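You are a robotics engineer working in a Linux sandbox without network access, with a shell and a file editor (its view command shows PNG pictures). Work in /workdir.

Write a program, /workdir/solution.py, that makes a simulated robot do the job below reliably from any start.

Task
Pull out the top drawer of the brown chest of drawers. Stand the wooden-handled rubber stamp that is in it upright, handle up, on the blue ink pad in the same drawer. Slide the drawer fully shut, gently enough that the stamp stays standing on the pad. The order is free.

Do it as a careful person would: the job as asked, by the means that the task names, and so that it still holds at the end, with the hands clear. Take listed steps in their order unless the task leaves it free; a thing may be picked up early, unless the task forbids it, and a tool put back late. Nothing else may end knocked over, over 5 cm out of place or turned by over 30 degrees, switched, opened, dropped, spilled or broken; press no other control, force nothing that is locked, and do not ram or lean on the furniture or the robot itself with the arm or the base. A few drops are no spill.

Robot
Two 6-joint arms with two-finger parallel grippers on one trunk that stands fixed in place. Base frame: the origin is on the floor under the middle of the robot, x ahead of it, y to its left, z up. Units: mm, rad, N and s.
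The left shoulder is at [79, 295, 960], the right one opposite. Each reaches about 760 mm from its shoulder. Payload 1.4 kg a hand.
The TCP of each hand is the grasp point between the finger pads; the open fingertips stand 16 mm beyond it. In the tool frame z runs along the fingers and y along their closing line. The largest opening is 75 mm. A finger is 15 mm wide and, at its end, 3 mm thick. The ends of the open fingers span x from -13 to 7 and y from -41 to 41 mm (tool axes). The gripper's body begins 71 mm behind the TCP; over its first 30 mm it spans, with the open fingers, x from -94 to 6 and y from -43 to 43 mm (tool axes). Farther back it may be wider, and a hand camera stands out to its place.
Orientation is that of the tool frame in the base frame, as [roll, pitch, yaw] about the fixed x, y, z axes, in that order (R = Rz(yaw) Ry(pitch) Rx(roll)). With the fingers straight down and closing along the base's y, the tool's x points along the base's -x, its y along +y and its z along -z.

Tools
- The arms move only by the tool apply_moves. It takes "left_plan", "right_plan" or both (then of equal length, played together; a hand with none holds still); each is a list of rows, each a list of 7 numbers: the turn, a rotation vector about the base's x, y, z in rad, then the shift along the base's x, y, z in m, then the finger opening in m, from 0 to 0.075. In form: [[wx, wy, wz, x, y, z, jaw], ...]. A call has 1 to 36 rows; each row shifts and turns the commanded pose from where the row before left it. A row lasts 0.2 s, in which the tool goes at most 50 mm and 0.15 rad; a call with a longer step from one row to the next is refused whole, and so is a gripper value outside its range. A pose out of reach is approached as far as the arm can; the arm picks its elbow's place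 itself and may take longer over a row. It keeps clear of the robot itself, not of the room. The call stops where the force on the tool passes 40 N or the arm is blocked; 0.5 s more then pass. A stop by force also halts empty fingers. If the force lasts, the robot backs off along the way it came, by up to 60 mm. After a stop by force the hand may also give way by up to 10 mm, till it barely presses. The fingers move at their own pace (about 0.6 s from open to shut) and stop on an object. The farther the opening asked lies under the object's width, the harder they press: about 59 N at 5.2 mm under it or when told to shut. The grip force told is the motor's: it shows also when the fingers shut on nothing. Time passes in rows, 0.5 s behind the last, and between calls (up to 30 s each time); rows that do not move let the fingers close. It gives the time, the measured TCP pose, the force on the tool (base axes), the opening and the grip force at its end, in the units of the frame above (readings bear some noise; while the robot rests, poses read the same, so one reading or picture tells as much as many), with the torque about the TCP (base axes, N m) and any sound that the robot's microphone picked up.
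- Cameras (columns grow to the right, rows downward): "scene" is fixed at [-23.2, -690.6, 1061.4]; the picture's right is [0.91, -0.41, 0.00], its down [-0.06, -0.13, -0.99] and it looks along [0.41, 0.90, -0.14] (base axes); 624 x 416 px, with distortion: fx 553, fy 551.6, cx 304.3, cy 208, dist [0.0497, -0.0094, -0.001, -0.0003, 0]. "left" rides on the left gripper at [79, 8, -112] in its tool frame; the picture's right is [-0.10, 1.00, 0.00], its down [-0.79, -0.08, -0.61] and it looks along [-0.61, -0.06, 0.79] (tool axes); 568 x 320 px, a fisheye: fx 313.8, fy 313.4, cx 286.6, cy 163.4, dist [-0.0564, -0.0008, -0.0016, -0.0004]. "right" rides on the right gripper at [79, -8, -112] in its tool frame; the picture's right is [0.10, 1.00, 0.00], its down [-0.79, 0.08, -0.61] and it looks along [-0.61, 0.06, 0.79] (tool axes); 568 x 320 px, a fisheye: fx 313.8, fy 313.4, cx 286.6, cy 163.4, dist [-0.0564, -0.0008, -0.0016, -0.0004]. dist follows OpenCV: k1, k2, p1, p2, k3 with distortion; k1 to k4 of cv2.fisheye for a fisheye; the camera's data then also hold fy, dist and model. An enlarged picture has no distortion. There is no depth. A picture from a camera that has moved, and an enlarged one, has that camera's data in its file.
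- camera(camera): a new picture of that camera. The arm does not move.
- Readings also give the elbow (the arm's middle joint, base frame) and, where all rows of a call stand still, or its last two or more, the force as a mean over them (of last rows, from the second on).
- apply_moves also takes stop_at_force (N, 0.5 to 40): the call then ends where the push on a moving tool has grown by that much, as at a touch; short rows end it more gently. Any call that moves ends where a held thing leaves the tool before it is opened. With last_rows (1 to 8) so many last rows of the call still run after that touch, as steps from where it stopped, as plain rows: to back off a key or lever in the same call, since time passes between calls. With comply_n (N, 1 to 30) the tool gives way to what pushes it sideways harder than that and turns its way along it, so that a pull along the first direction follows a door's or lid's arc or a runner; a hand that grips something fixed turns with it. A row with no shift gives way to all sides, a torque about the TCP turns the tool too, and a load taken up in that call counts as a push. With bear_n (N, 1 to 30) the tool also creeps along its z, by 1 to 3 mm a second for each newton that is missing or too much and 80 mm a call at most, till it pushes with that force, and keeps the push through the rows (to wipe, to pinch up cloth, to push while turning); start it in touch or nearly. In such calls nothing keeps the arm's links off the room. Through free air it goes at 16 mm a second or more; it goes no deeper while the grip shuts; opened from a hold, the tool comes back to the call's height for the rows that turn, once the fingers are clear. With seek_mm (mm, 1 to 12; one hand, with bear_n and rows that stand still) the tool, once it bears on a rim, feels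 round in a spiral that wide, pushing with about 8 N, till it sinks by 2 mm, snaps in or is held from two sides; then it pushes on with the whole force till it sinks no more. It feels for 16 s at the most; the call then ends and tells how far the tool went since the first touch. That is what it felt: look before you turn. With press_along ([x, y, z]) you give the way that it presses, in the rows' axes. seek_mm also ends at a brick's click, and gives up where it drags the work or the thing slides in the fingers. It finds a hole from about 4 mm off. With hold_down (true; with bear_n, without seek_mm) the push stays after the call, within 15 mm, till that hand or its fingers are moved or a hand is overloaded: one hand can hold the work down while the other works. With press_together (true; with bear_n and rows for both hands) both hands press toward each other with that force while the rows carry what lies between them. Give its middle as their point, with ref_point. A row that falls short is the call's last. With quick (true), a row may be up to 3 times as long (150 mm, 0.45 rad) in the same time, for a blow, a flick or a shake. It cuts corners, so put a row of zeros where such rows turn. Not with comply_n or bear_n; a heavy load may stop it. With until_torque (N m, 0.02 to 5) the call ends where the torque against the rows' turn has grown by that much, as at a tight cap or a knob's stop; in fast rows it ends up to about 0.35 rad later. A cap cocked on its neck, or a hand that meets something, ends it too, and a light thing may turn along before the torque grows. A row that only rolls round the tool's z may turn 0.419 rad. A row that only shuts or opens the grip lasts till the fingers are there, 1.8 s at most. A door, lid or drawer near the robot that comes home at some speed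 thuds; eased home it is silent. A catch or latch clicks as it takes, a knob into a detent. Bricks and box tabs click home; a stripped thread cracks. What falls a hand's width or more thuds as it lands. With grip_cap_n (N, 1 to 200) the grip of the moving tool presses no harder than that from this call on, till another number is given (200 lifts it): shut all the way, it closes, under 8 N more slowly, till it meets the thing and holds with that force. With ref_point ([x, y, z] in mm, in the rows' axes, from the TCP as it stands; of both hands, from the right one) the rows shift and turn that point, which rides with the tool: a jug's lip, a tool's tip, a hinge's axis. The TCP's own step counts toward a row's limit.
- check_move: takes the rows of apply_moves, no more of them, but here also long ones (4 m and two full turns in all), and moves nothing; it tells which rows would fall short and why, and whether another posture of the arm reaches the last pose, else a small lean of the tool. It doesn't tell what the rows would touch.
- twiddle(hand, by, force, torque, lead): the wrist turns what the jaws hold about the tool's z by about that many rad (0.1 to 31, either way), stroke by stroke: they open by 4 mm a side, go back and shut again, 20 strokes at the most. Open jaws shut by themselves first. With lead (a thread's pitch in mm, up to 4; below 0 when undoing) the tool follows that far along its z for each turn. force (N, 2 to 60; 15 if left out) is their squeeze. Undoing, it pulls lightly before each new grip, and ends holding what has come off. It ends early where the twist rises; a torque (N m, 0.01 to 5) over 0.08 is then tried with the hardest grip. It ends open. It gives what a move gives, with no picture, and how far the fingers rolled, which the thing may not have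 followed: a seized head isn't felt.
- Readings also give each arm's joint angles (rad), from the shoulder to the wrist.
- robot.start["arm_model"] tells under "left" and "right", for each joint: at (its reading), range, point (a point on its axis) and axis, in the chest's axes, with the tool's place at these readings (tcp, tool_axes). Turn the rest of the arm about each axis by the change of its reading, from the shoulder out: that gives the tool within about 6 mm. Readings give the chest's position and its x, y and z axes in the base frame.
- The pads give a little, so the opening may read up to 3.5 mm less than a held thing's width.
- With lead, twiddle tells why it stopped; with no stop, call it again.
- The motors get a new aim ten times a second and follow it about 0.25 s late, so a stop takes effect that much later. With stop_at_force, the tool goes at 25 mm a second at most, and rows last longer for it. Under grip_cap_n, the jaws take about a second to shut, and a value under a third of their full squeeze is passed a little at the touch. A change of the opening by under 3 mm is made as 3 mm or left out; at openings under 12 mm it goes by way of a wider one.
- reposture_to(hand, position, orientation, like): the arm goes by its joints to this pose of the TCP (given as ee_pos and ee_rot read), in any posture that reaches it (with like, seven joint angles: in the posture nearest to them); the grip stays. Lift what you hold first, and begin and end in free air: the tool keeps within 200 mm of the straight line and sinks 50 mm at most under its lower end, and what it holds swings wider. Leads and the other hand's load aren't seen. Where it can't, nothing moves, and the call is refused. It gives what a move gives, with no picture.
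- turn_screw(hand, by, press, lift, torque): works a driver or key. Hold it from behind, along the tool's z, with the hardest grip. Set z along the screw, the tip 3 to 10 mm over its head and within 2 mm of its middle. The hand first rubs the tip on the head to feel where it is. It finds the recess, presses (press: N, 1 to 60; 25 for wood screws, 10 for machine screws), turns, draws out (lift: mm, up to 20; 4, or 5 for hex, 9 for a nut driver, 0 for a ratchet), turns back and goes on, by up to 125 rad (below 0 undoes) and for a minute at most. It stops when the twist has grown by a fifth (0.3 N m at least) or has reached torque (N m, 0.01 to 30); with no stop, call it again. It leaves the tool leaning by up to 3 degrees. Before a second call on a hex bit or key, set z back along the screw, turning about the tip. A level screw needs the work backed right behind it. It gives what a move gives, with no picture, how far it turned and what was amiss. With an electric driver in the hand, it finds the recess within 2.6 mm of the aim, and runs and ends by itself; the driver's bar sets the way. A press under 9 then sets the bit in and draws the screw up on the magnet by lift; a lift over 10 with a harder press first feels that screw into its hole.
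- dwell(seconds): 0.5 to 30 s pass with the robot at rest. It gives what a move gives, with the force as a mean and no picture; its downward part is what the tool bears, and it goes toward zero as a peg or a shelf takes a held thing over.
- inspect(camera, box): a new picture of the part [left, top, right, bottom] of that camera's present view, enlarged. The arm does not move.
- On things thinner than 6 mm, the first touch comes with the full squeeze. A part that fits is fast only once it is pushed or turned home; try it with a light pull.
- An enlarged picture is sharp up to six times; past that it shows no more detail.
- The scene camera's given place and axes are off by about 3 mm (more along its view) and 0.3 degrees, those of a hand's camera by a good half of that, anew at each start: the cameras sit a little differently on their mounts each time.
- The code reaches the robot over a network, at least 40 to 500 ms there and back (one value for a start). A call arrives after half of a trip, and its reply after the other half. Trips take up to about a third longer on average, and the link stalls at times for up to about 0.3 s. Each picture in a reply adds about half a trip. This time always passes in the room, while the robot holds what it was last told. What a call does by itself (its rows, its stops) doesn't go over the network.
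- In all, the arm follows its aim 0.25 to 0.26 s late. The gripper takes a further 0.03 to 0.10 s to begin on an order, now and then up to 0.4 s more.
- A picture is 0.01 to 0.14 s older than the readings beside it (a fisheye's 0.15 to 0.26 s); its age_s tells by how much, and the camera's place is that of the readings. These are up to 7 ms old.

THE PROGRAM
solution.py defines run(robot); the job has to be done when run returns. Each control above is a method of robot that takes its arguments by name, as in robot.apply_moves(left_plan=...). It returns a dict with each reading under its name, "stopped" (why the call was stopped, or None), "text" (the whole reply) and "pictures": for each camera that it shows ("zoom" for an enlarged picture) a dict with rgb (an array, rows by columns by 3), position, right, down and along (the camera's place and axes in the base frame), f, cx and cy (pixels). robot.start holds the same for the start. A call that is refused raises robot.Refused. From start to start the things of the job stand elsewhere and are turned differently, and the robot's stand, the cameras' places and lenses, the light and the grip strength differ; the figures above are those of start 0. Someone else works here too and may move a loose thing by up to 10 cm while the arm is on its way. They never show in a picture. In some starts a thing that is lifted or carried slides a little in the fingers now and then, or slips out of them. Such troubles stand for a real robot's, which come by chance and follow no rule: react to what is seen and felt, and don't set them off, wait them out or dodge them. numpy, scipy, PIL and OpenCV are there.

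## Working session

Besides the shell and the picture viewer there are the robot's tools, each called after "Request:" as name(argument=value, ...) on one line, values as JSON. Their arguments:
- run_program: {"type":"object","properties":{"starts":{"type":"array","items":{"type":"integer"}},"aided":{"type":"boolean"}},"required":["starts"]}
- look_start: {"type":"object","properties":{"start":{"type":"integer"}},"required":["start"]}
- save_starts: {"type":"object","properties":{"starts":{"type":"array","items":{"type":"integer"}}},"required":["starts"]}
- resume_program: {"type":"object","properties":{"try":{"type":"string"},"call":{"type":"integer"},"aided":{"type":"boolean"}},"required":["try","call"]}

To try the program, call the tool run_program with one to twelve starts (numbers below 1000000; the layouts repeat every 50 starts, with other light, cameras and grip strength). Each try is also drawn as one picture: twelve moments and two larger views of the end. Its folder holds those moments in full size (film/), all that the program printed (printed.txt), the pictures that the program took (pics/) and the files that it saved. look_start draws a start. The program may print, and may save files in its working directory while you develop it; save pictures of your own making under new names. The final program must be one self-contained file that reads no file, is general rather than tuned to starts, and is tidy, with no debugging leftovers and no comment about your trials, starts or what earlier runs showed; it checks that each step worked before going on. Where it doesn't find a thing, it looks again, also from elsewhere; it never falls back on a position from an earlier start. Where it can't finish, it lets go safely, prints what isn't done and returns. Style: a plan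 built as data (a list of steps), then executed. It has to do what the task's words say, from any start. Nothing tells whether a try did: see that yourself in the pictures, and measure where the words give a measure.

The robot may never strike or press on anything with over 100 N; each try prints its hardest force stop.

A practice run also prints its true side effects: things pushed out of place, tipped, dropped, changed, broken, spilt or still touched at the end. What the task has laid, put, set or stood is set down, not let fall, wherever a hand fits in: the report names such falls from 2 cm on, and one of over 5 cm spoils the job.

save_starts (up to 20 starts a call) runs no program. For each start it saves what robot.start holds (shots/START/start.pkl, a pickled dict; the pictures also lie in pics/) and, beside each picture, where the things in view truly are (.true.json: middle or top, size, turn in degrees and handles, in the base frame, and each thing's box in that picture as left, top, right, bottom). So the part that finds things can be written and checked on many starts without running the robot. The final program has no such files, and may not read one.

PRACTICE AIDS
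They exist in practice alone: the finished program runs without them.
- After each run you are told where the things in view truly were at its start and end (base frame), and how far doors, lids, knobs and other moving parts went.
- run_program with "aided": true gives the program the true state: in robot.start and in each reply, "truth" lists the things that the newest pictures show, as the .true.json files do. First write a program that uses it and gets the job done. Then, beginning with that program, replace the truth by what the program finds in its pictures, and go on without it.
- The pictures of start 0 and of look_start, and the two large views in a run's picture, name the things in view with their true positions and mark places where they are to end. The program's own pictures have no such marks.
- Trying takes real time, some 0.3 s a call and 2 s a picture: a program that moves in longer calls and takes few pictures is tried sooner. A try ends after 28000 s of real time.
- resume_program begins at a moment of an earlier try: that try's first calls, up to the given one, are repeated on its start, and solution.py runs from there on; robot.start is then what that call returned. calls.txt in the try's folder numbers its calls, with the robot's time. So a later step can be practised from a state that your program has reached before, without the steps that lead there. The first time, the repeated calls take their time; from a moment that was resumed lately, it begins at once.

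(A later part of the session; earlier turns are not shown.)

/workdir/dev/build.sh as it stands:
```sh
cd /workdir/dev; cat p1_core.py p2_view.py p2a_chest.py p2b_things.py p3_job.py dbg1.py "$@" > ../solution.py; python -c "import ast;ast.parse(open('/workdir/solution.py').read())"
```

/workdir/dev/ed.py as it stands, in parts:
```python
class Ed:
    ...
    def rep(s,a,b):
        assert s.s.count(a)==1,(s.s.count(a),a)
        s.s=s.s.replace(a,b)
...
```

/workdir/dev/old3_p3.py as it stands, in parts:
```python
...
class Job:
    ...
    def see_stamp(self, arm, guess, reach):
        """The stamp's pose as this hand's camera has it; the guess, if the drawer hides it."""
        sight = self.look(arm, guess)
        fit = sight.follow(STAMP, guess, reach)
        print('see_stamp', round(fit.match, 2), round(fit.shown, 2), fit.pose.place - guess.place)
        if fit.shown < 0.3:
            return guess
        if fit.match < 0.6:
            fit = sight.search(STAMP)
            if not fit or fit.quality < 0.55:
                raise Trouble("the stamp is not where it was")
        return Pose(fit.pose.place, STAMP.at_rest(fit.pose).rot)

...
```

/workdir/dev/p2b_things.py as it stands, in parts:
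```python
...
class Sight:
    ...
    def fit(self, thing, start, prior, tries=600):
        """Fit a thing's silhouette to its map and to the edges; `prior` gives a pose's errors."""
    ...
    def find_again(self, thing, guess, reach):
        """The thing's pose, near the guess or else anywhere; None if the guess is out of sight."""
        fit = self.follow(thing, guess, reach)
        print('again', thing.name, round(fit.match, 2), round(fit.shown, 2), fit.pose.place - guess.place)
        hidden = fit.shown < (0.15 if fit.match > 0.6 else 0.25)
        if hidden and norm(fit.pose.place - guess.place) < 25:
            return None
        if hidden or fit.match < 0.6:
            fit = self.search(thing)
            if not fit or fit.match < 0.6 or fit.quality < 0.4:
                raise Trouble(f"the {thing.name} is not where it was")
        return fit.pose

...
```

```bash
cd /workdir/dev && sed -n 1,340p p3_job.py
```

```text
# ---------------------------------------------------------------- the job

CARRY_Z = FLOOR_Z + HEAD_Z + 38
GRASP_JAW, BACK_OFF = 66.0, 55.0
GRASP_TILTS = (-90, *range(-60, 71, 10), 90)
GRASP_TURNS = np.swapaxes(attitudes(range(0, 360, 10), GRASP_TILTS, (-15, 0, 15)), 1, 2)
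NEEDED_ROOMS = (10, 2, -6, -14)
SOLE = slab(58, 26, -HEAD_Z)


@dataclass(frozen=True)
class Hold:
    """A way to take the drawer: by which part, and the tool's pose there with the drawer shut."""
    kind: str
    arm: Arm
    tcp: np.ndarray
    rot: np.ndarray
    drawback: float

    @property
    def width(self):
        return {"rim": INNER_U - FACE_U, "knob": KNOB_SIZE, "face": 0}[self.kind]

    @property
    def back_off(self):
        return {"rim": 72, "knob": 50, "face": 40}[self.kind]

    @property
    def jaw(self):
        return OPEN if self.width else 0.0


@dataclass(frozen=True)
class Move:
    """A way to move the stamp: its pose in the tool frame, from where to where, and the joints' path."""
    arm: Arm
    grasp: Pose
    start: Pose
    goal: Pose
    path: np.ndarray


def tool_for(stamp, grasp):
    """The TCP and orientation of a tool that holds the stamp so; either may be many poses."""
    rot = stamp.rot @ np.swapaxes(grasp.rot, -1, -2)
    return stamp.place - rot @ grasp.place, rot


def on_pad(stamp):
    return stamp.place[2] > FLOOR_Z + HEAD_Z + PAD_HEIGHT / 2


def differs(pose, other, distance):
    return norm(pose.place - other.place) > distance or abs(half_turns(norm(rotvec(pose.rot @ other.rot.T)))) > 0.25


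class Job:
    """What is known of the scene, and the steps of the job."""

    def __init__(self, robot):
        self.robot, self.readings = robot, robot.start
        self.rng = np.random.default_rng(0)
        self.chest = self.stamp = self.pad = self.tape = self.held = self.engaged = None
        self.clicked, self.setbacks, self.placings = False, 0, 0
        self.arms = [Arm(self, hand) for hand in SHOULDERS]

    def call(self, name, **arguments):
        try:
            reply = getattr(self.robot, name)(**arguments)
        except self.robot.Refused as refusal:
            raise Trouble(f"the robot refused a call ({refusal})") from refusal
        if "left_ee_pos" in reply:
            self.readings = reply
        self.clicked |= "click" in str(reply.get("heard"))
        return reply

    def whim(self, count=None):
        """Noise on the merits of choices, so that a step is tried another way after a setback."""
        return self.rng.normal(0, min(2 * self.setbacks, 5), count)

    def obstacles(self):
        """What a hand on its way keeps off: the chest, and all that may stand in the drawer."""
        return self.chest.obstacles() + self.chest.drawn_out([CONTENTS])

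    def obstacles_inside(self):
        """What a hand at work in the drawer keeps off: the chest and the tape measure."""
        boxes = self.chest.obstacles()
        if self.tape is not None:
            u, v, _ = self.chest.from_base(self.tape)
            boxes += [(u - a, u + a, v - b, v + b, FLOOR_Z, FLOOR_Z + 68) for a, b in permutations((42, 26))]
        return boxes

    def release(self):
        """Open the hand that is at work and back it off the way its fingers point."""
        (arm, jaw, distance), self.engaged = self.engaged, None
        arm.grip(jaw)
        self.held = None
        tcp, rot = arm.pose
        arm.glide(tcp - distance * rot[:, 2], step=10)

    def let_go(self):
        """Leave things safely after a setback: a stamp that is still in the hand is put back."""
        if self.held and self.held.arm.read("grip_width") > HEAD_SIZE / 2:
            with suppress(Trouble):
                self.carry_back()
            with suppress(Trouble):
                self.set_down(self.held.start)
        if self.engaged:
            with suppress(Trouble):
                self.engaged[0].relax()
            with suppress(Trouble):
                self.release()
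        with suppress(Trouble):
            self.withdraw()

    def withdraw(self):
        for arm in sorted(self.arms, key=lambda arm: -abs(arm.joints - PARKED).max()):
            arm.park()

    # ------------------------------------------------------------ the drawer

    def locate_chest(self):
        """Find the chest from the start, then make sure of it with the arms drawn back."""
        views = [KnobView(View(picture)) for picture in self.robot.start["pictures"].values()]
        chest, support = find_chest(views)
        for swing in (0, -0.5, 0.5):
            self.chest = chest if support > 4.5 else None
            for arm in self.arms:
                arm.park(swing)
            for camera in ("scene", *SHOULDERS):
                views.append(KnobView(View(self.call("camera", camera=camera)["pictures"][camera])))
            chest, support = find_chest(views)
            if support > 6 + len(views) / 2:
                self.chest = chest
                return
        raise Trouble("too few of its knobs are in sight")

    def holds(self, shutting):
        """The drawer can be taken by the rim of its front, pulled by a knob or pushed."""
        chest = self.chest
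        for arm in self.arms:
            for v, tilt in product(range(-280, 281, 40), (0, 20)):
                for rot in chest.axes @ attitudes([-90, 90], [tilt]):
                    yield Hold("rim", arm, chest.to_base([(FACE_U + INNER_U) / 2, v, 892]), rot, tilt / 2)
            for rot in chest.axes @ attitudes([0], [64, 74]):
                if shutting:
                    for v, z in product((-300, -120, -60, 0, 60, 120, 300), (830, 860, 890)):
                        yield Hold("face", arm, chest.to_base([FACE_U - 16, v, z]), rot, -40)
                else:
                    for v in (KNOB_V, -KNOB_V):
                        yield Hold("knob", arm, chest.to_base([2, v, KNOB_ROWS[0] - 2]), rot, 0)

    def best_hold(self, target):
        """The hold that takes the drawer farthest toward `target`, and how far that is."""
        chest, options = self.chest, []
        outs = np.linspace(chest.out, target, 25)
        push = -chest.inward if target else chest.inward
        for hold in self.holds(shutting=not target):
            arm, tcps = hold.arm, hold.tcp - outs[:, None] * chest.inward
            ways_in = tcps - np.outer([0, 0.5, 1], hold.back_off * hold.rot[:, 2])[:, None]
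            if arm.ease(ways_in[:, 0], hold.rot, jaw=hold.jaw).min() < (2 if hold.width else -4):
                continue
            room = arm.ease(ways_in, hold.rot, CARCASS + SURROUNDINGS, hold.jaw).min(0)
            q = joints_for(arm.hand, tcps, hold.rot)
            strained = q + 24 * springiness(arm.hand, q, push)[0]
            count = np.cumprod((room > 5) & (joint_room(strained) > 0)
                               & (arm.clearance(strained, [], hold.width) > -8)).sum()
            if count > 1:
                merit = (abs(outs[count - 1] - chest.out) + min(room[:count].min(), 25)
                         - hold.drawback - 2 * abs(q[0] - arm.joints).max() + self.whim())
                options.append((merit, hold, outs[count - 1]))
        return max(options, key=lambda option: option[0], default=(0, None, chest.out))[1:]

    def knob_offset(self, arm, knob):
        """How far, across the drawer's front, the hand's camera sees the knob from its place."""
        view, inward = self.picture(arm), self.chest.inward
        rays = view.rays(np.vstack([knob_spots(view, (20, 23, 26, 30))[:, :2], (0, 0)]))
        seen = view.place + rays * ((knob - view.place) @ inward / (rays @ inward))[:, None]
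        offset = min(seen - knob, key=norm)
        if norm(offset) > 80:
            raise Trouble("the knob is not in sight")
        return offset

    def take_drawer(self, hold):
        """Bring the hand to its hold. Gives the TCP's place with the drawer shut."""
        arm, drawn = hold.arm, self.chest.out * self.chest.inward
        tcp, inward = hold.tcp - drawn, self.chest.inward
        arm.jaw = hold.jaw
        back = arm.come_near(tcp, hold.rot, hold.back_off)
        if hold.kind == "knob":
            tcp = tcp + self.knob_offset(arm, tcp)
        self.engaged = arm, hold.jaw, hold.back_off
        arm.glide([tcp + 0.8 * back, tcp], step=8)
        if hold.kind == "face":
            return hold.tcp
        short = (tcp - arm.pose[0]) @ inward
        if hold.kind == "knob" and short > 4:
            arm.glide(tcp - (short + 2) * inward, step=8)
        arm.settle(4)
        if abs(arm.grip(0) - hold.width) > 6:
            raise Trouble(f"the fingers missed the drawer's {hold.kind}")
        return arm.pose[0] + drawn

    def slide(self, hold, origin, distance, force):
        """Slide the drawer out (in, below zero), leading the soft joints by a force of that sign.

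        Gives the force that it took.
        """
        arm, inward, stop = hold.arm, self.chest.inward, self.chest.out + distance
        outs = np.linspace(self.chest.out, stop, 4)[1:]
        q = joints_for(arm.hand, origin - outs[:, None] * inward, hold.rot)
        lead, give = springiness(arm.hand, q, -inward)
        try:
            arm.command(q + force * lead, step=8 if distance else 2)
        finally:
            self.chest = replace(self.chest, out=(origin - arm.pose[0]) @ inward)
        return force + (stop - self.chest.out) / give[-1]

    def pull(self, arm):
        return arm.read("force") @ self.chest.inward

    def ease_out(self, hold, origin, force):
        """Pull a little harder at a time, until the drawer stays at its stop."""
        enough, sliding = min(force + 8, 34), self.pull(hold.arm)
        while force < enough:
            before = self.chest.out
            if before > TRAVEL + 50:
                raise Trouble("the drawer did not come with the hand")
            force = self.slide(hold, origin, 0, force + 2)
            if self.chest.out - before < 2.5 and self.pull(hold.arm) > sliding + 6:
                return

    def ease_home(self, hold, origin, force):
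        """Push a little harder at a time, until the catch has taken and the drawer stays."""
        while force > -36 and self.chest.out > -40:
            before = self.chest.out
            force = self.slide(hold, origin, 0, force - 2)
            if self.clicked and (self.pull(hold.arm) < -24 or before - self.chest.out < 2):
                return
        raise Trouble("the drawer's catch did not take")

    def move_drawer(self, hold, target):
        """Take hold, slide the drawer to the target in stretches and let go of it."""
        origin = self.take_drawer(hold)
        self.stamp = self.pad = self.tape = None
        sense, stop = 1 if target > max(self.chest.out, 0) else -1, np.clip(target, 22, TRAVEL - 10)
        force = 9.0 * sense
        while sense * (stop - self.chest.out) > 6:
            if abs(force) > 32:
                raise Trouble("the drawer does not slide")
            stretch = min(abs(stop - self.chest.out), 50, 2.5 * (36 - abs(force)))
            force = self.slide(hold, origin, sense * stretch, force)
        if target == 0:
            self.ease_home(hold, origin, force)
        elif target == TRAVEL:
            self.ease_out(hold, origin, force)
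        hold.arm.relax()
        measured = (origin - hold.arm.pose[0]) @ self.chest.inward - 3 * sense
        self.chest = replace(self.chest, out=target if target in (0, TRAVEL) else measured)
        self.release()

    def open_drawer(self):
        target = self.chest.free_travel()
        while self.chest.out < target - 20:
            hold, reach = self.best_hold(target)
            if reach < self.chest.out + 20:
                break
            print('hold', hold.kind, hold.arm.hand, self.chest.from_base(hold.tcp), hold.rot[:, 2], reach)
            self.move_drawer(hold, reach)
        if self.chest.out < TRAVEL / 2:
            raise Trouble("no hand can pull it far enough")

    def shut_drawer(self):
        for _ in range(4):
            hold, reach = self.best_hold(0)
            if hold:
                print('hold', hold.kind, hold.arm.hand, self.chest.from_base(hold.tcp), hold.rot[:, 2], reach)
                self.move_drawer(hold, reach)
                if reach == 0:
                    return
        raise Trouble("no hand can push it home")

    # ------------------------------------------------------------ looking

    def picture(self, arm):
        reply = self.call("camera", camera=arm.hand)
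        return HandView(reply["pictures"][arm.hand], *arm.pose, float(arm.read("grip_width")))

    def look(self, arm, stamp=None):
        return Sight(self.picture(arm), self.chest, stamp)

    def in_sight(self, arm, tcps, rots, points):
        """Which of the points the arm's camera would see from each of these tool poses."""
        chest, eyes = self.chest, tcps + rots @ arm.camera.mount
        lines = (points - eyes[:, None]) @ chest.axes
        ranges = free_range(chest.from_base(eyes)[:, None], unit(lines), chest.obstacles())
        return arm.camera.would_show(tcps, rots, points) & (ranges > norm(lines))

    def face(self, points, aims, distances, worth=1.0, steep=0.0):
        """Take a camera to where it sees the most points. Gives its arm and the points in sight."""
        rots = attitudes(range(-135, 136, 15), (-35, -20, -5, 10, 25, 40))
        lines, options = np.outer(distances, [-0.34, 0, 0.94]), []
        for arm in self.arms:
            tcps = aims[:, None, None] - np.einsum("rij,dj->dri", rots, lines + arm.camera.mount)
            poses = np.broadcast_to(rots, tcps.shape + (3,))
            ok = arm.ease(tcps, poses) > 20
            tcps, poses = tcps[ok], poses[ok]
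            shown = self.in_sight(arm, tcps, poses, points)
            effort = abs(joints_for(arm.hand, tcps, poses) - arm.joints).max(-1)
            spans = tcps + poses @ arm.camera.mount - points.mean(0)
            merit = ((shown * worth).mean(-1) * (1 - 0.08 * effort + 0.01 * self.whim(len(tcps)))
                     * (300 * abs(spans[:, 2]) / norm(spans) ** 2) ** steep)
            options += zip(merit, [arm] * len(merit), tcps, poses, shown)
        if not options:
            raise Trouble("no hand can look there")
        _, arm, tcp, rot, shown = max(options, key=lambda option: option[0])
        arm.jaw = OPEN
        arm.travel(tcp, rot)
        return arm, shown

    def look_closely(self, place):
        middle = np.r_[place[:2], (place[2] + FLOOR_Z) / 2]
        ring = middle + 75 * turn(2, np.arange(12) * np.pi / 6)[..., 0]
        points = np.vstack([ring, (ring + middle) / 2, (ring + 2 * place) / 3])
        return self.look(self.face(points, points[:24:2], (220, 280, 340), steep=0.25)[0])

    def resting(self, stamp):
        """The stamp's pose made level, on the pad if it is over it and else on the drawer's floor."""
        over_felt = self.pad and (abs(self.pad.own(stamp.place)[:2]) < FELT_SIZE / 2).all()
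        return STAMP.at_rest(stamp, PAD_HEIGHT if over_felt else 0)

    def survey(self):
        """Look over the drawer from one place after another, and closely at whatever is spotted."""
        chest = self.chest
        cells = chest.to_base([(u - chest.out, v, FLOOR_Z + 20) for v in range(-315, 316, 35)
                               for u in range(80, int(chest.out) + 110, 35)])
        worth, hints, found, tapes = np.ones(len(cells)), {PAD: [], STAMP: []}, {}, []
        self.stamp = self.pad = None
```

```bash
cd /workdir/dev && sed -n 340,660p p3_job.py; cat dbg1.py; cat x8.py; cat ed.py
```

```text
        self.stamp = self.pad = None

        def scan(sight):
            place = sight.tape_measure()
            if place is not None:
                tapes.append((norm(place - sight.view.place), *place))
                self.tape = np.array(min(tapes)[1:])
            return sight.everything()

        for count in range(7):
            arm, shown = self.face(cells, cells[::7], (300, 380), worth)
            worth = worth * np.where(shown, 0.1, 1)
            for thing, fit in scan(self.look(arm)).items():
                hints[thing] = sorted(hints[thing] + [fit], key=lambda fit: fit.quality)
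            for thing in (PAD, STAMP):
                if count and hints[thing] and thing not in found:
                    fits = scan(self.look_closely(hints[thing].pop().pose.place))
                    print('close', thing.name, {k.name: round(f.quality, 2) for k, f in fits.items()})
                    if thing in fits and fits[thing].quality > 0.75 - 0.04 * count:
                        found[thing] = fits[thing].pose
                        if PAD in fits and fits[PAD].quality > 0.8:
                            found[PAD] = fits[PAD].pose
            if len(found) == 2:
                self.pad = PAD.at_rest(found[PAD])
                self.stamp = self.resting(found[STAMP])
                return
        raise Trouble(f"the {(PAD if STAMP in found else STAMP).name} is nowhere in sight")

    # ------------------------------------------------------------ planning the stamp's moves

    def grasp_room(self, arm, stamp, grasps):
        """Spare room for taking or leaving the stamp with each of these grasps."""
        tcps, rots = tool_for(stamp, grasps)
        boxes, room = self.obstacles_inside(), np.full(len(tcps), 30.0)
        for shift in (0, (CARRY_Z - stamp.place[2]) * UP, -BACK_OFF * rots[..., 2]):
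            ok = room > NEEDED_ROOMS[-1]
            room[ok] = np.minimum(room[ok], arm.ease((tcps + shift)[ok], rots[ok], boxes, GRASP_JAW))
        return room

    def grasps(self, arm, stamp):
        """The grasps that this arm has for the stamp in this pose, and the room for each."""
        grasps = Pose(np.array([-3.0, 0, 2 if stamp.upright else 8]), GRASP_TURNS)
        room = self.grasp_room(arm, stamp, grasps)
        ok = room > max(room.max() - 30, NEEDED_ROOMS[-1])
        return replace(grasps, rot=grasps.rot[ok]), room[ok]

    def takes(self, arm):
        """The grasps with which this arm can take the stamp, their room and their drawbacks."""
        stamp = self.stamp
        if self.held:
            grasp = self.held.grasp
            return replace(grasp, rot=grasp.rot[None]), np.array([30.0]), np.zeros(1)
        grasps, room = self.grasps(arm, stamp)
        tcps, rots = tool_for(stamp, grasps)
        hidden = 1 - self.in_sight(arm, tcps, rots, stamp.carry(np.outer((0, -20, -45), UP))).mean(-1)
        effort = abs(joints_for(arm.hand, tcps, rots) - arm.joints).max(-1)
        slant, lean = np.degrees(np.arccos(-grasps.rot[:, 2, 2])), abs(grasps.rot[:, 1, 2])
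        return grasps, room, (25 * hidden + 2 * effort + 0.15 * slant + 0.3 * (slant - 35).clip(0)
                              + 30 * lean + self.whim(len(tcps)))

    def pad_goals(self):
        """Poses of the stamp on the felt: each with its drawback and the room that is to follow."""
        place = self.pad.place + HEAD_Z * UP
        return [(Pose(place - shift * self.chest.inward, turn(2, self.pad.yaw + askew + flip)),
                 40 * abs(askew) + shift, np.inf)
                for askew, flip, shift in product((0, -0.17, 0.17, -0.34, 0.34), (0, np.pi), (0, 10))]

    def free_spots(self):
        """Places for the standing stamp's head over the drawer's floor, clear of the other things."""
        chest = self.chest
        spots = chest.to_base([(u - chest.out, v, FLOOR_Z + HEAD_Z) for v in range(-250, 251, 50)
                               for u in range(130, int(chest.out), 45)])
        spots = spots[(abs(self.pad.own(spots)) > [105, 158, np.inf]).any(1)]
        return spots if self.tape is None else spots[norm(spots - self.tape) > 120]

    def floor_goals(self):
        """Poses on the drawer's floor from which the stamp is easier to take to the pad."""
        pad, spots = self.pad, self.free_spots()
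        onward = np.full(len(spots), -np.inf)
        for arm in self.arms:
            grasps, room = self.grasps(arm, Pose(pad.place + HEAD_Z * UP, pad.rot))
            best = np.argsort(-room)[:60]
            grasps, room = replace(grasps, rot=grasps.rot[best]), room[best]
            for i, spot in enumerate(spots):
                both = np.minimum(room, self.grasp_room(arm, Pose(spot, pad.rot), grasps))
                onward[i] = both.max(initial=onward[i])
        merit = onward - 0.02 * norm(spots - pad.place)
        return [(Pose(spots[i], turn(2, pad.yaw + askew)), 20 * abs(half_turns(askew)) - merit[i], onward[i])
                for i in np.argsort(-merit)[:6] for askew in np.arange(8) * np.pi / 4]

    def lying_goals(self):
        """Poses in which a fallen stamp lies along the drawer's front, so that a hand can right it."""
        chest, goals = self.chest, []
        if self.stamp.upright:
            return goals
        handle = self.stamp.rot[:, 2]
        middle = chest.to_base([(INNER_U - chest.out) / 2, 0, FLOOR_Z + HEAD_Z])
        for spot, side in product(sorted(self.free_spots(), key=lambda spot: norm(spot - middle))[:5], (-1, 1)):
            rot = turn(2, chest.yaw + side * np.pi / 2 - np.arctan2(handle[1], handle[0])) @ self.stamp.rot
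            goals.append((STAMP.at_rest(Pose(spot + 25 * rot[:, 2], rot)), 0.1 * norm(spot - middle), 0))
        return goals

    def carry_path(self, arm, grasp, goal, need):
        """The joints' path for a low carry that keeps the arm and the stamp clear, if there is one."""
        start, boxes = self.stamp, self.obstacles_inside()
        walls = [box for box in boxes if box[5] > FLOOR_Z]
        here, there = (np.r_[pose.place[:2], CARRY_Z] for pose in (start, goal))
        short = rotvec(goal.rot @ start.rot.T) + 1e-9
        for spin, detour in product((short, short - 2 * np.pi * unit(short)), (0, -50, 50, -100, 100)):
            count = int(max((norm(there - here) + 2 * abs(detour)) / 12, norm(spin) / 0.08)) + 2
            share = np.linspace(0, 1, count)[:, None]
            heads = here + share * (there - here) + np.sin(np.pi * share) * detour * self.chest.inward
            turns = rotmat(share * spin) @ start.rot
            tcps, rots = tool_for(Pose(heads, turns), grasp)
            gaps = box_gaps(self.chest.from_base(heads - 50 * turns[..., 2]), walls)
            rooms = arm.ease(tcps, rots, boxes, HEAD_SIZE)
            if (gaps.min() > min(45, gaps[0] - 1, gaps[-1] - 1)
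                    and rooms.min() > min(need, max(rooms[0] - 2, -25))):
                return joints_for(arm.hand, tcps, rots)
        return None

    def best_move(self):
        """The best move onto the pad, else to a better place on the floor; tight ones come last."""
        takes = {arm: self.takes(arm) for arm in ([self.held.arm] if self.held else self.arms)}

        @cache
        def options(goals):
            found = []
            for (goal, drawback, onward), arm in product(goals(), takes):
                grasps, room, drawbacks = takes[arm]
                room = np.minimum(room, self.grasp_room(arm, goal, grasps))
                merit = room - drawback - drawbacks - 2 * norm(rotvec(goal.rot @ self.stamp.rot.T))
                found += [(merit[i], min(room[i], onward), arm, replace(grasps, rot=grasps.rot[i]), goal)
                          for i in np.flatnonzero(room > NEEDED_ROOMS[-1])]
            return sorted(found, key=lambda option: -option[0])

        detour = 17 if self.held and on_pad(self.held.goal) else 9 if self.setbacks else 1
        tiers = product(NEEDED_ROOMS[bool(self.held):], (self.pad_goals, self.floor_goals, self.lying_goals))
        for need, goals in sorted(tiers, key=lambda tier: detour * (tier[1] != self.pad_goals) - tier[0]):
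            for merit, room, arm, grasp, goal in [option for option in options(goals) if option[1] > need][:50]:
                path = self.carry_path(arm, grasp, goal, need)
                if path is not None:
                    print('move', arm.hand, goals.__name__, 'merit', round(merit), 'room', round(room), 'z', tool_for(self.stamp, grasp)[1][:, 2], tool_for(goal, grasp)[1][:, 2], 'lean', round(grasp.rot[1, 2], 2), self.chest.from_base(goal.place), round(np.degrees(half_turns(goal.yaw - self.pad.yaw))))
                    return Move(arm, grasp, self.stamp, goal, path)
        raise Trouble("no hand can take the stamp to the pad")

    # ------------------------------------------------------------ moving the stamp

    def see_stamp(self, arm, guess, reach):
        """The stamp's pose as this hand's camera has it; the guess, if the drawer hides it."""
        pose = self.look(arm, guess).find_again(STAMP, guess, reach)
        return Pose(pose.place, STAMP.at_rest(pose).rot) if pose else guess

    def held_stamp(self):
        tcp, rot = self.held.arm.pose
        return Pose(tcp + rot @ self.held.grasp.place, rot @ self.held.grasp.rot)

    def see_held_stamp(self):
        """Measure anew how the stamp sits in the fingers. Gives the picture."""
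        arm = self.held.arm
        if abs(arm.read("grip_width") - HEAD_SIZE) > 8:
            raise Trouble("the stamp slipped from the fingers")
        (tcp, rot), self.stamp = arm.pose, self.held_stamp()
        sight = self.look(arm, self.stamp)
        fit = sight.in_hand(self.stamp)
        print('held', round(fit.match, 2), round(fit.shown, 2), (fit.pose.place - self.stamp.place) @ rot, np.degrees(rotvec(fit.pose.rot @ self.stamp.rot.T) @ rot))
        if fit.quality > 0.4:
            self.stamp = fit.pose
            self.held = replace(self.held, grasp=Pose((fit.pose.place - tcp) @ rot, rot.T @ fit.pose.rot))
        sight.hide_behind(self.stamp)
        return sight

    def see_pad(self, sight):
        """Correct the pad's pose by this picture, unless too little of it is in sight."""
        self.pad = PAD.at_rest(sight.find_again(PAD, self.pad, 30) or self.pad)

    def take_stamp(self):
        for _ in range(3):
            move, planned = self.best_move(), self.stamp
            arm, (tcp, rot) = move.arm, tool_for(planned, move.grasp)
            arm.jaw = GRASP_JAW
            arm.come_near(tcp, rot, BACK_OFF)
            seen = self.see_stamp(arm, planned, 45)
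            if not differs(seen, planned, 30):
                break
            self.stamp = self.resting(seen)
        self.engaged = arm, GRASP_JAW, BACK_OFF
        tcp = seen.place - rot @ move.grasp.place
        arm.glide(tcp - 40 * rot[:, 2], rot, step=8)
        for _ in range(3):
            arm.glide(tcp, rot, step=8)
            arm.settle()
            expected, seen = seen, self.see_stamp(arm, seen, 15)
            if norm(seen.place - expected.place) > 20:
                raise Trouble("the stamp has moved")
            tcp = seen.place - rot @ move.grasp.place
            if norm(tcp - arm.pose[0]) < 3.5:
                break
        if abs(arm.grip(0) - HEAD_SIZE) > 5:
            raise Trouble("the fingers missed the stamp's head")
        if norm(self.pad.place - seen.place) < 120:
            self.pad = PAD.at_rest(replace(self.pad, place=self.pad.place + seen.place - planned.place))
        tcp, rot = arm.pose
        self.held = replace(move, grasp=Pose(move.grasp.place, rot.T @ seen.rot), start=self.resting(seen))
        arm.glide(tcp + (CARRY_Z - planned.place[2]) * UP, step=6)
        self.see_held_stamp()

    def carry_back(self):
        arm, self.stamp = self.held.arm, self.held_stamp()
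        path = self.carry_path(arm, self.held.grasp, self.held.start, NEEDED_ROOMS[-1])
        if path is not None:
            arm.trace(np.vstack([arm.joints, path]))

    def set_down(self, goal):
        """Lower the stamp until it bears on something at about the goal's level."""
        arm, level = self.held.arm, FLOOR_Z + PAD_HEIGHT * on_pad(goal)
        place = linkage(arm.hand, arm.goal)[0]
        height = arm.pose[0][2] + level - self.held_stamp().carry([*SOLE, *STAMP.points])[:, 2].min()
        while place[2] > height - 30:
            place = place - 5 * UP
            arm.glide(place, step=3)
            if arm.pose[0][2] - place[2] > (4 if place[2] < height + 3 else 8):
                return
        raise Trouble("the stamp did not touch down")

    def peek_at_pad(self):
        """Look at the pad on the way there, if the camera would see little of it from above it."""
        move = self.best_move()
        arm = move.arm
        shown = self.in_sight(arm, *linkage(arm.hand, move.path)[:2], self.pad.carry(PAD.points)).mean(-1)
        stop = (shown + np.linspace(0, 0.4, len(shown))).argmax()
        print('peek', shown[stop], shown[-1], stop, len(shown))
        if on_pad(move.goal) and shown[stop] > shown[-1] + 0.2:
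            arm.trace(np.vstack([arm.joints, move.path[:stop + 1]]))
            self.see_pad(self.see_held_stamp())

    def put_stamp(self):
        arm = self.held.arm
        self.peek_at_pad()
        for _ in range(3):
            move = self.best_move()
            before = Pose(*tool_for(move.goal, self.held.grasp))
            arm.trace(np.vstack([arm.joints, move.path]))
            arm.settle(4)
            sight, goal, expected = self.see_held_stamp(), move.goal, self.pad
            if on_pad(goal):
                self.see_pad(sight)
                goal = replace(goal, place=goal.place + self.pad.place - expected.place)
            tool = Pose(*tool_for(goal, self.held.grasp))
            if not differs(tool, before, 20):
                break
        arm.glide(tool.place + (CARRY_Z - goal.place[2]) * UP, tool.rot, step=4)
        arm.settle()
        self.set_down(goal)
        arm.relax()
        self.stamp = goal
        self.release()

    def check_stamp(self):
        """Look from above whether the stamp is upright, with its sole on the felt."""
        if not on_pad(self.stamp):
            raise Trouble("the stamp had to be set down on the way")
        self.placings += 1
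        sight = self.look_closely(self.stamp.place)
        fit = sight.follow(STAMP, self.stamp, 45)
        print('check', round(fit.match, 2), round(fit.shown, 2), round(fit.oddity, 1), fit.pose.place - self.stamp.place, np.degrees(fit.pose.rot[:2, 2]))
        if fit.match < 0.6 or fit.shown < 0.3 or fit.pose.rot[2, 2] < 0.97:
            raise Trouble("the stamp does not stand where it was put")
        sight.hide_behind(fit.pose)
        guess = PAD.at_rest(replace(self.pad, place=self.pad.place + fit.pose.place - self.stamp.place))
        pad = sight.find_again(PAD, guess, 30)
        if not pad:
            raise Trouble("the felt is not in sight")
        overhang = (abs(pad.own(fit.pose.carry(SOLE))[:, :2]) - FELT_SIZE / 2).max()
        print('RESULT', pad.own(fit.pose.carry(SOLE).mean(0)), overhang)
        if overhang > 4 * self.placings - 7:
            raise Trouble("the stamp is too near the felt's edge")
        self.clicked = False


@dataclass(frozen=True)
class Step:
    """A step of the plan; after a setback the plan goes on from `back` steps before it."""
    what: str
    action: object
    tries: int
    back: int = 0


PLAN = [
    Step("find the chest of drawers", Job.locate_chest, tries=2),
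    Step("pull out the top drawer", Job.open_drawer, tries=4),
    Step("find the stamp and the ink pad", Job.survey, tries=3),
    Step("pick up the stamp", Job.take_stamp, tries=5, back=1),
    Step("stand the stamp on the pad", Job.put_stamp, tries=4, back=2),
    Step("see that the stamp stands on the felt", Job.check_stamp, tries=5, back=3),
    Step("slide the drawer shut", Job.shut_drawer, tries=4),
    Step("take the hands clear", Job.withdraw, tries=2),
]


def run(robot):
    job, failures, index = Job(robot), Counter(), 0
    while index < len(PLAN):
        step = PLAN[index]
        try:
            step.action(job)
            index += 1
        except (Trouble, ValueError, IndexError, cv2.error) as trouble:
            print(f"Could not {step.what}: {trouble}.")
            job.let_go()
            job.setbacks += 1
            failures[step] += 1
            if failures[step] == step.tries:
                print("Not done:", "; ".join(step.what for step in PLAN[index - step.back:]))
                return
            index -= step.back
    print("The stamp stands on the ink pad and the drawer is shut.")


import builtins, pickle, time, traceback, inspect
np.set_printoptions(precision=1, suppress=True, linewidth=170)
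_out = open('out.txt', 'w')
def print(*a, **k):
    builtins.print(*a, file=_out, flush=True)
    if str(a[0]).startswith(('Could', 'Not', 'The', 'Trace', 'RESULT')): builtins.print(*a)
LOG = []
_call = Job.call
def call(self, name, **kw):
    r = _call(self, name, **kw)
    tag = '/'.join(f.function for f in inspect.stack()[1:6])
    LOG.append((tag, r, dict(hand=[h for h in SHOULDERS if h + '_plan' in kw], chest=self.chest and (self.chest.x, self.chest.y, self.chest.yaw, self.chest.out),
        stamp=self.stamp and (self.stamp.place, self.stamp.rot), pad=self.pad and (self.pad.place, self.pad.rot), tape=self.tape, held=self.held and (self.held.grasp.place, self.held.grasp.rot))))
    if name == 'apply_moves':
        a = [a for a in self.arms if a.hand + '_plan' in kw][0]
        g = linkage(a.hand, a.goal)
        print(f"  {len(LOG)} t={r['clock']:.0f} {a.hand[0]} {'/'.join(tag.split('/')[1:4])} n={len(kw[a.hand + '_plan'])} at", a.pose[0], 'off', a.pose[0] - g[0], 'F', a.read('force'), 'w', a.read('grip_width'), r['stopped'] or '', [(k, r[k]) for k in r if 'reach' in k or 'sound' in k or 'hear' in k] or '')
    else:
        print(f"  {len(LOG)} {name} {tag}", [(t['name'][:8], t.get('now', t['centre']), t.get('tilt', '')) for t in r.get('truth', []) if t['name'] in ('top chest drawer', 'size stamp', 'ink pad')] or '')
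    return r
Job.call = call
def _traced(step):
    def action(job):
        print('STEP', step.what); step.action(job); c = job.chest
        print('STATE', np.round([c.x, c.y, np.degrees(c.yaw), c.out], 1), *[(c.from_base(p.place), round(np.degrees(p.yaw))) for p in (job.stamp, job.pad) if p], job.tape is not None and c.from_base(job.tape))
    return replace(step, action=action)
PLAN = [_traced(s) for s in PLAN]
_run = run
def run(robot):
    try:
        _run(robot)
    except Exception:
        print(traceback.format_exc())
    finally:
        pickle.dump(LOG, open('log.pkl', 'wb'))

_survey=Job.survey; _take=Job.take_stamp
def _off(job,pose):
    rng=np.random.default_rng(int(job.robot.start['left_ee_pos'][0]*10)+int(pose.place[0]))
    for _ in range(200):
        a=rng.uniform(0,6.28); p=pose.place+rng.uniform(50,100)*turn(2,a)[:,0]; u,v,_=job.chest.from_base(p)
        if 110<u+job.chest.out<290 and abs(v)<250: break
    print('SHIFTED',p-pose.place)
    return Pose(p,turn(2,rng.uniform(-.4,.4))@pose.rot)
def survey(job):
    _survey(job)
    if not getattr(job,'s1',0): job.s1=1; job.stamp=_off(job,job.stamp)
def take(job):
    _take(job)
    if not getattr(job,'s2',0): job.s2=1; job.pad=_off(job,job.pad)
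PLAN[2]=_traced(replace(PLAN[2],action=survey)); PLAN[3]=_traced(replace(PLAN[3],action=take))
class Ed:
    def __init__(s,f): s.f='/workdir/dev/'+f; s.s=open(s.f).read()
    def rep(s,a,b):
        assert s.s.count(a)==1,(s.s.count(a),a)
        s.s=s.s.replace(a,b)
    def between(s,a,b,new):
        i=s.s.index(a); j=s.s.index(b,i); s.s=s.s[:i]+new+s.s[j:]
    def __enter__(s): return s
    def __exit__(s,t,*a):
        if t is None: open(s.f,'w').write(s.s)
```

```bash
cd /workdir/dev && python - <<'E'
from ed import Ed
with Ed('p2b_things.py') as e:
    e.rep("if not fit or fit.match < 0.6 or fit.quality < 0.4:","if not fit or fit.quality < 0.55:")
E
sh build.sh; ls /workdir /workdir/runs | head -60
```

```text
/workdir:
dev
pics
runs
shots
solution.py
start0

/workdir/runs:
002_start1
004_start0
005_start0
005_start4
005_start8
006_start3
007_start13
007_start5
008_start1
008_start10
008_start11
008_start12
008_start14
008_start15
008_start16
008_start18
008_start2
008_start6
008_start7
008_start9
009_start5
010_start12
011_start12
012_start0
012_start13
012_start4
013_start0
013_start1
013_start13
013_start4
013_start5
013_start8
014_start0
014_start10
014_start13
014_start14
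014_start2
014_start3
014_start6
014_start7
014_start8
014_start9
015_start3
015_start9
016_start15
016_start17
016_start19
016_start20
016_start21
016_start22
016_start23
```

Request:
run_program(starts=[5,18], aided=true)

```text
start 5: the program ran to its end; ended at 103 s after 41 calls; force stops 0; side effects: none; picture: runs/028_start5/film.png
truly, at the start (base frame, mm): top chest drawer middle [710.0, -215.0, 810.0], slid to 0.0 (shut 0.0, open 343.0); marker pen middle [467.0, -354.0, 959.0], turned -125.0 degrees; index card middle [629.0, -247.0, 951.0], turned -135.0 degrees; kitchen scale tare button middle [494.0, -473.0, 969.0], slid to -0.0 (shut 0.0, open 2.0)
truly, at the end (base frame, mm): top chest drawer middle [566.0, -72.0, 810.0], slid to 203.6 (shut 0.0, open 343.0); size stamp middle [640.0, -258.0, 808.0], turned -125.0 degrees; ink pad middle [725.0, -64.0, 777.0], turned 98.0 degrees; marker pen middle [467.0, -354.0, 959.0], turned -125.0 degrees; kitchen scale tare button middle [494.0, -473.0, 969.0], slid to -0.0 (shut 0.0, open 2.0); bundle of vamps middle [223.0, -676.0, 964.0], turned -45.0 degrees; tape measure middle [509.0, -368.0, 803.0], turned -115.0 degrees; index card middle [629.0, -247.0, 951.0], turned -135.0 degrees; kitchen scale middle [594.0, -495.0, 959.0], turned -135.0 degrees
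truly, parts that move: top chest drawer slides from 0 (shut) to 343 (open) mm: 0 at the start, 0 to 203.6 on the way, 203.6 at the end; kitchen scale tare button slides from 0 (shut) to 2 (open) mm: -0 at the start, -0 to -0 on the way, -0 at the end; second chest drawer slides from 0 (shut) to 343 (open) mm: 0 at the start, 0 to 0 on the way, 0 at the end; heel strap turns from 0 (shut) to 150 (open) degrees: 0 at the start, 0 to 0 on the way, 0 at the end
Could not find the stamp and the ink pad: no hand can look there.
Could not find the stamp and the ink pad: no hand can look there.
Could not find the stamp and the ink pad: no hand can look there.
Not done: find the stamp and the ink pad; pick up the stamp; stand the stamp on the pad; see that the stamp stands on the felt; slide the drawer shut; take the hands clear

start 18: the program ran to its end; ended at 183 s after 63 calls; force stops 0; side effects: none; picture: runs/028_start18/film.png
truly, at the start (base frame, mm): top chest drawer middle [710.0, -215.0, 810.0], slid to 0.0 (shut 0.0, open 343.0); marker pen middle [467.0, -354.0, 959.0], turned -125.0 degrees; index card middle [629.0, -247.0, 951.0], turned -135.0 degrees; kitchen scale tare button middle [494.0, -473.0, 969.0], slid to -0.0 (shut 0.0, open 2.0)
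truly, at the end (base frame, mm): top chest drawer middle [549.0, -54.0, 810.0], slid to 228.2 (shut 0.0, open 343.0); size stamp middle [558.0, -182.0, 808.0], turned 109.0 degrees; ink pad middle [716.0, -76.0, 777.0], turned -2.0 degrees; marker pen middle [467.0, -354.0, 959.0], turned -125.0 degrees; tape measure middle [378.0, -237.0, 803.0], turned -115.0 degrees; bundle of vamps middle [223.0, -676.0, 964.0], turned -45.0 degrees; index card middle [629.0, -247.0, 951.0], turned -135.0 degrees; kitchen scale middle [594.0, -495.0, 959.0], turned -135.0 degrees
truly, parts that move: top chest drawer slides from 0 (shut) to 343 (open) mm: 0 at the start, 0 to 228.2 on the way, 228.2 at the end; kitchen scale tare button slides from 0 (shut) to 2 (open) mm: -0 at the start, -0 to -0 on the way, -0 at the end; heel strap turns from 0 (shut) to 150 (open) degrees: 0 at the start, 0 to 0 on the way, 0 at the end; heel strap turns from 0 (shut) to 150 (open) degrees: 0 at the start, 0 to 0 on the way, 0 at the end; second chest drawer slides from 0 (shut) to 343 (open) mm: 0 at the start, 0 to 0 on the way, 0 at the end; heel strap turns from 0 (shut) to 150 (open) degrees: 0 at the start, 0 to 0 on the way, 0 at the end
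Could not pick up the stamp: no hand can take the stamp to the pad.
Could not pick up the stamp: no hand can take the stamp to the pad.
Could not pick up the stamp: no hand can take the stamp to the pad.
Could not pick up the stamp: no hand can take the stamp to the pad.
Could not pick up the stamp: no hand can take the stamp to the pad.
Not done: find the stamp and the ink pad; pick up the stamp; stand the stamp on the pad; see that the stamp stands on the felt; slide the drawer shut; take the hands clear
```

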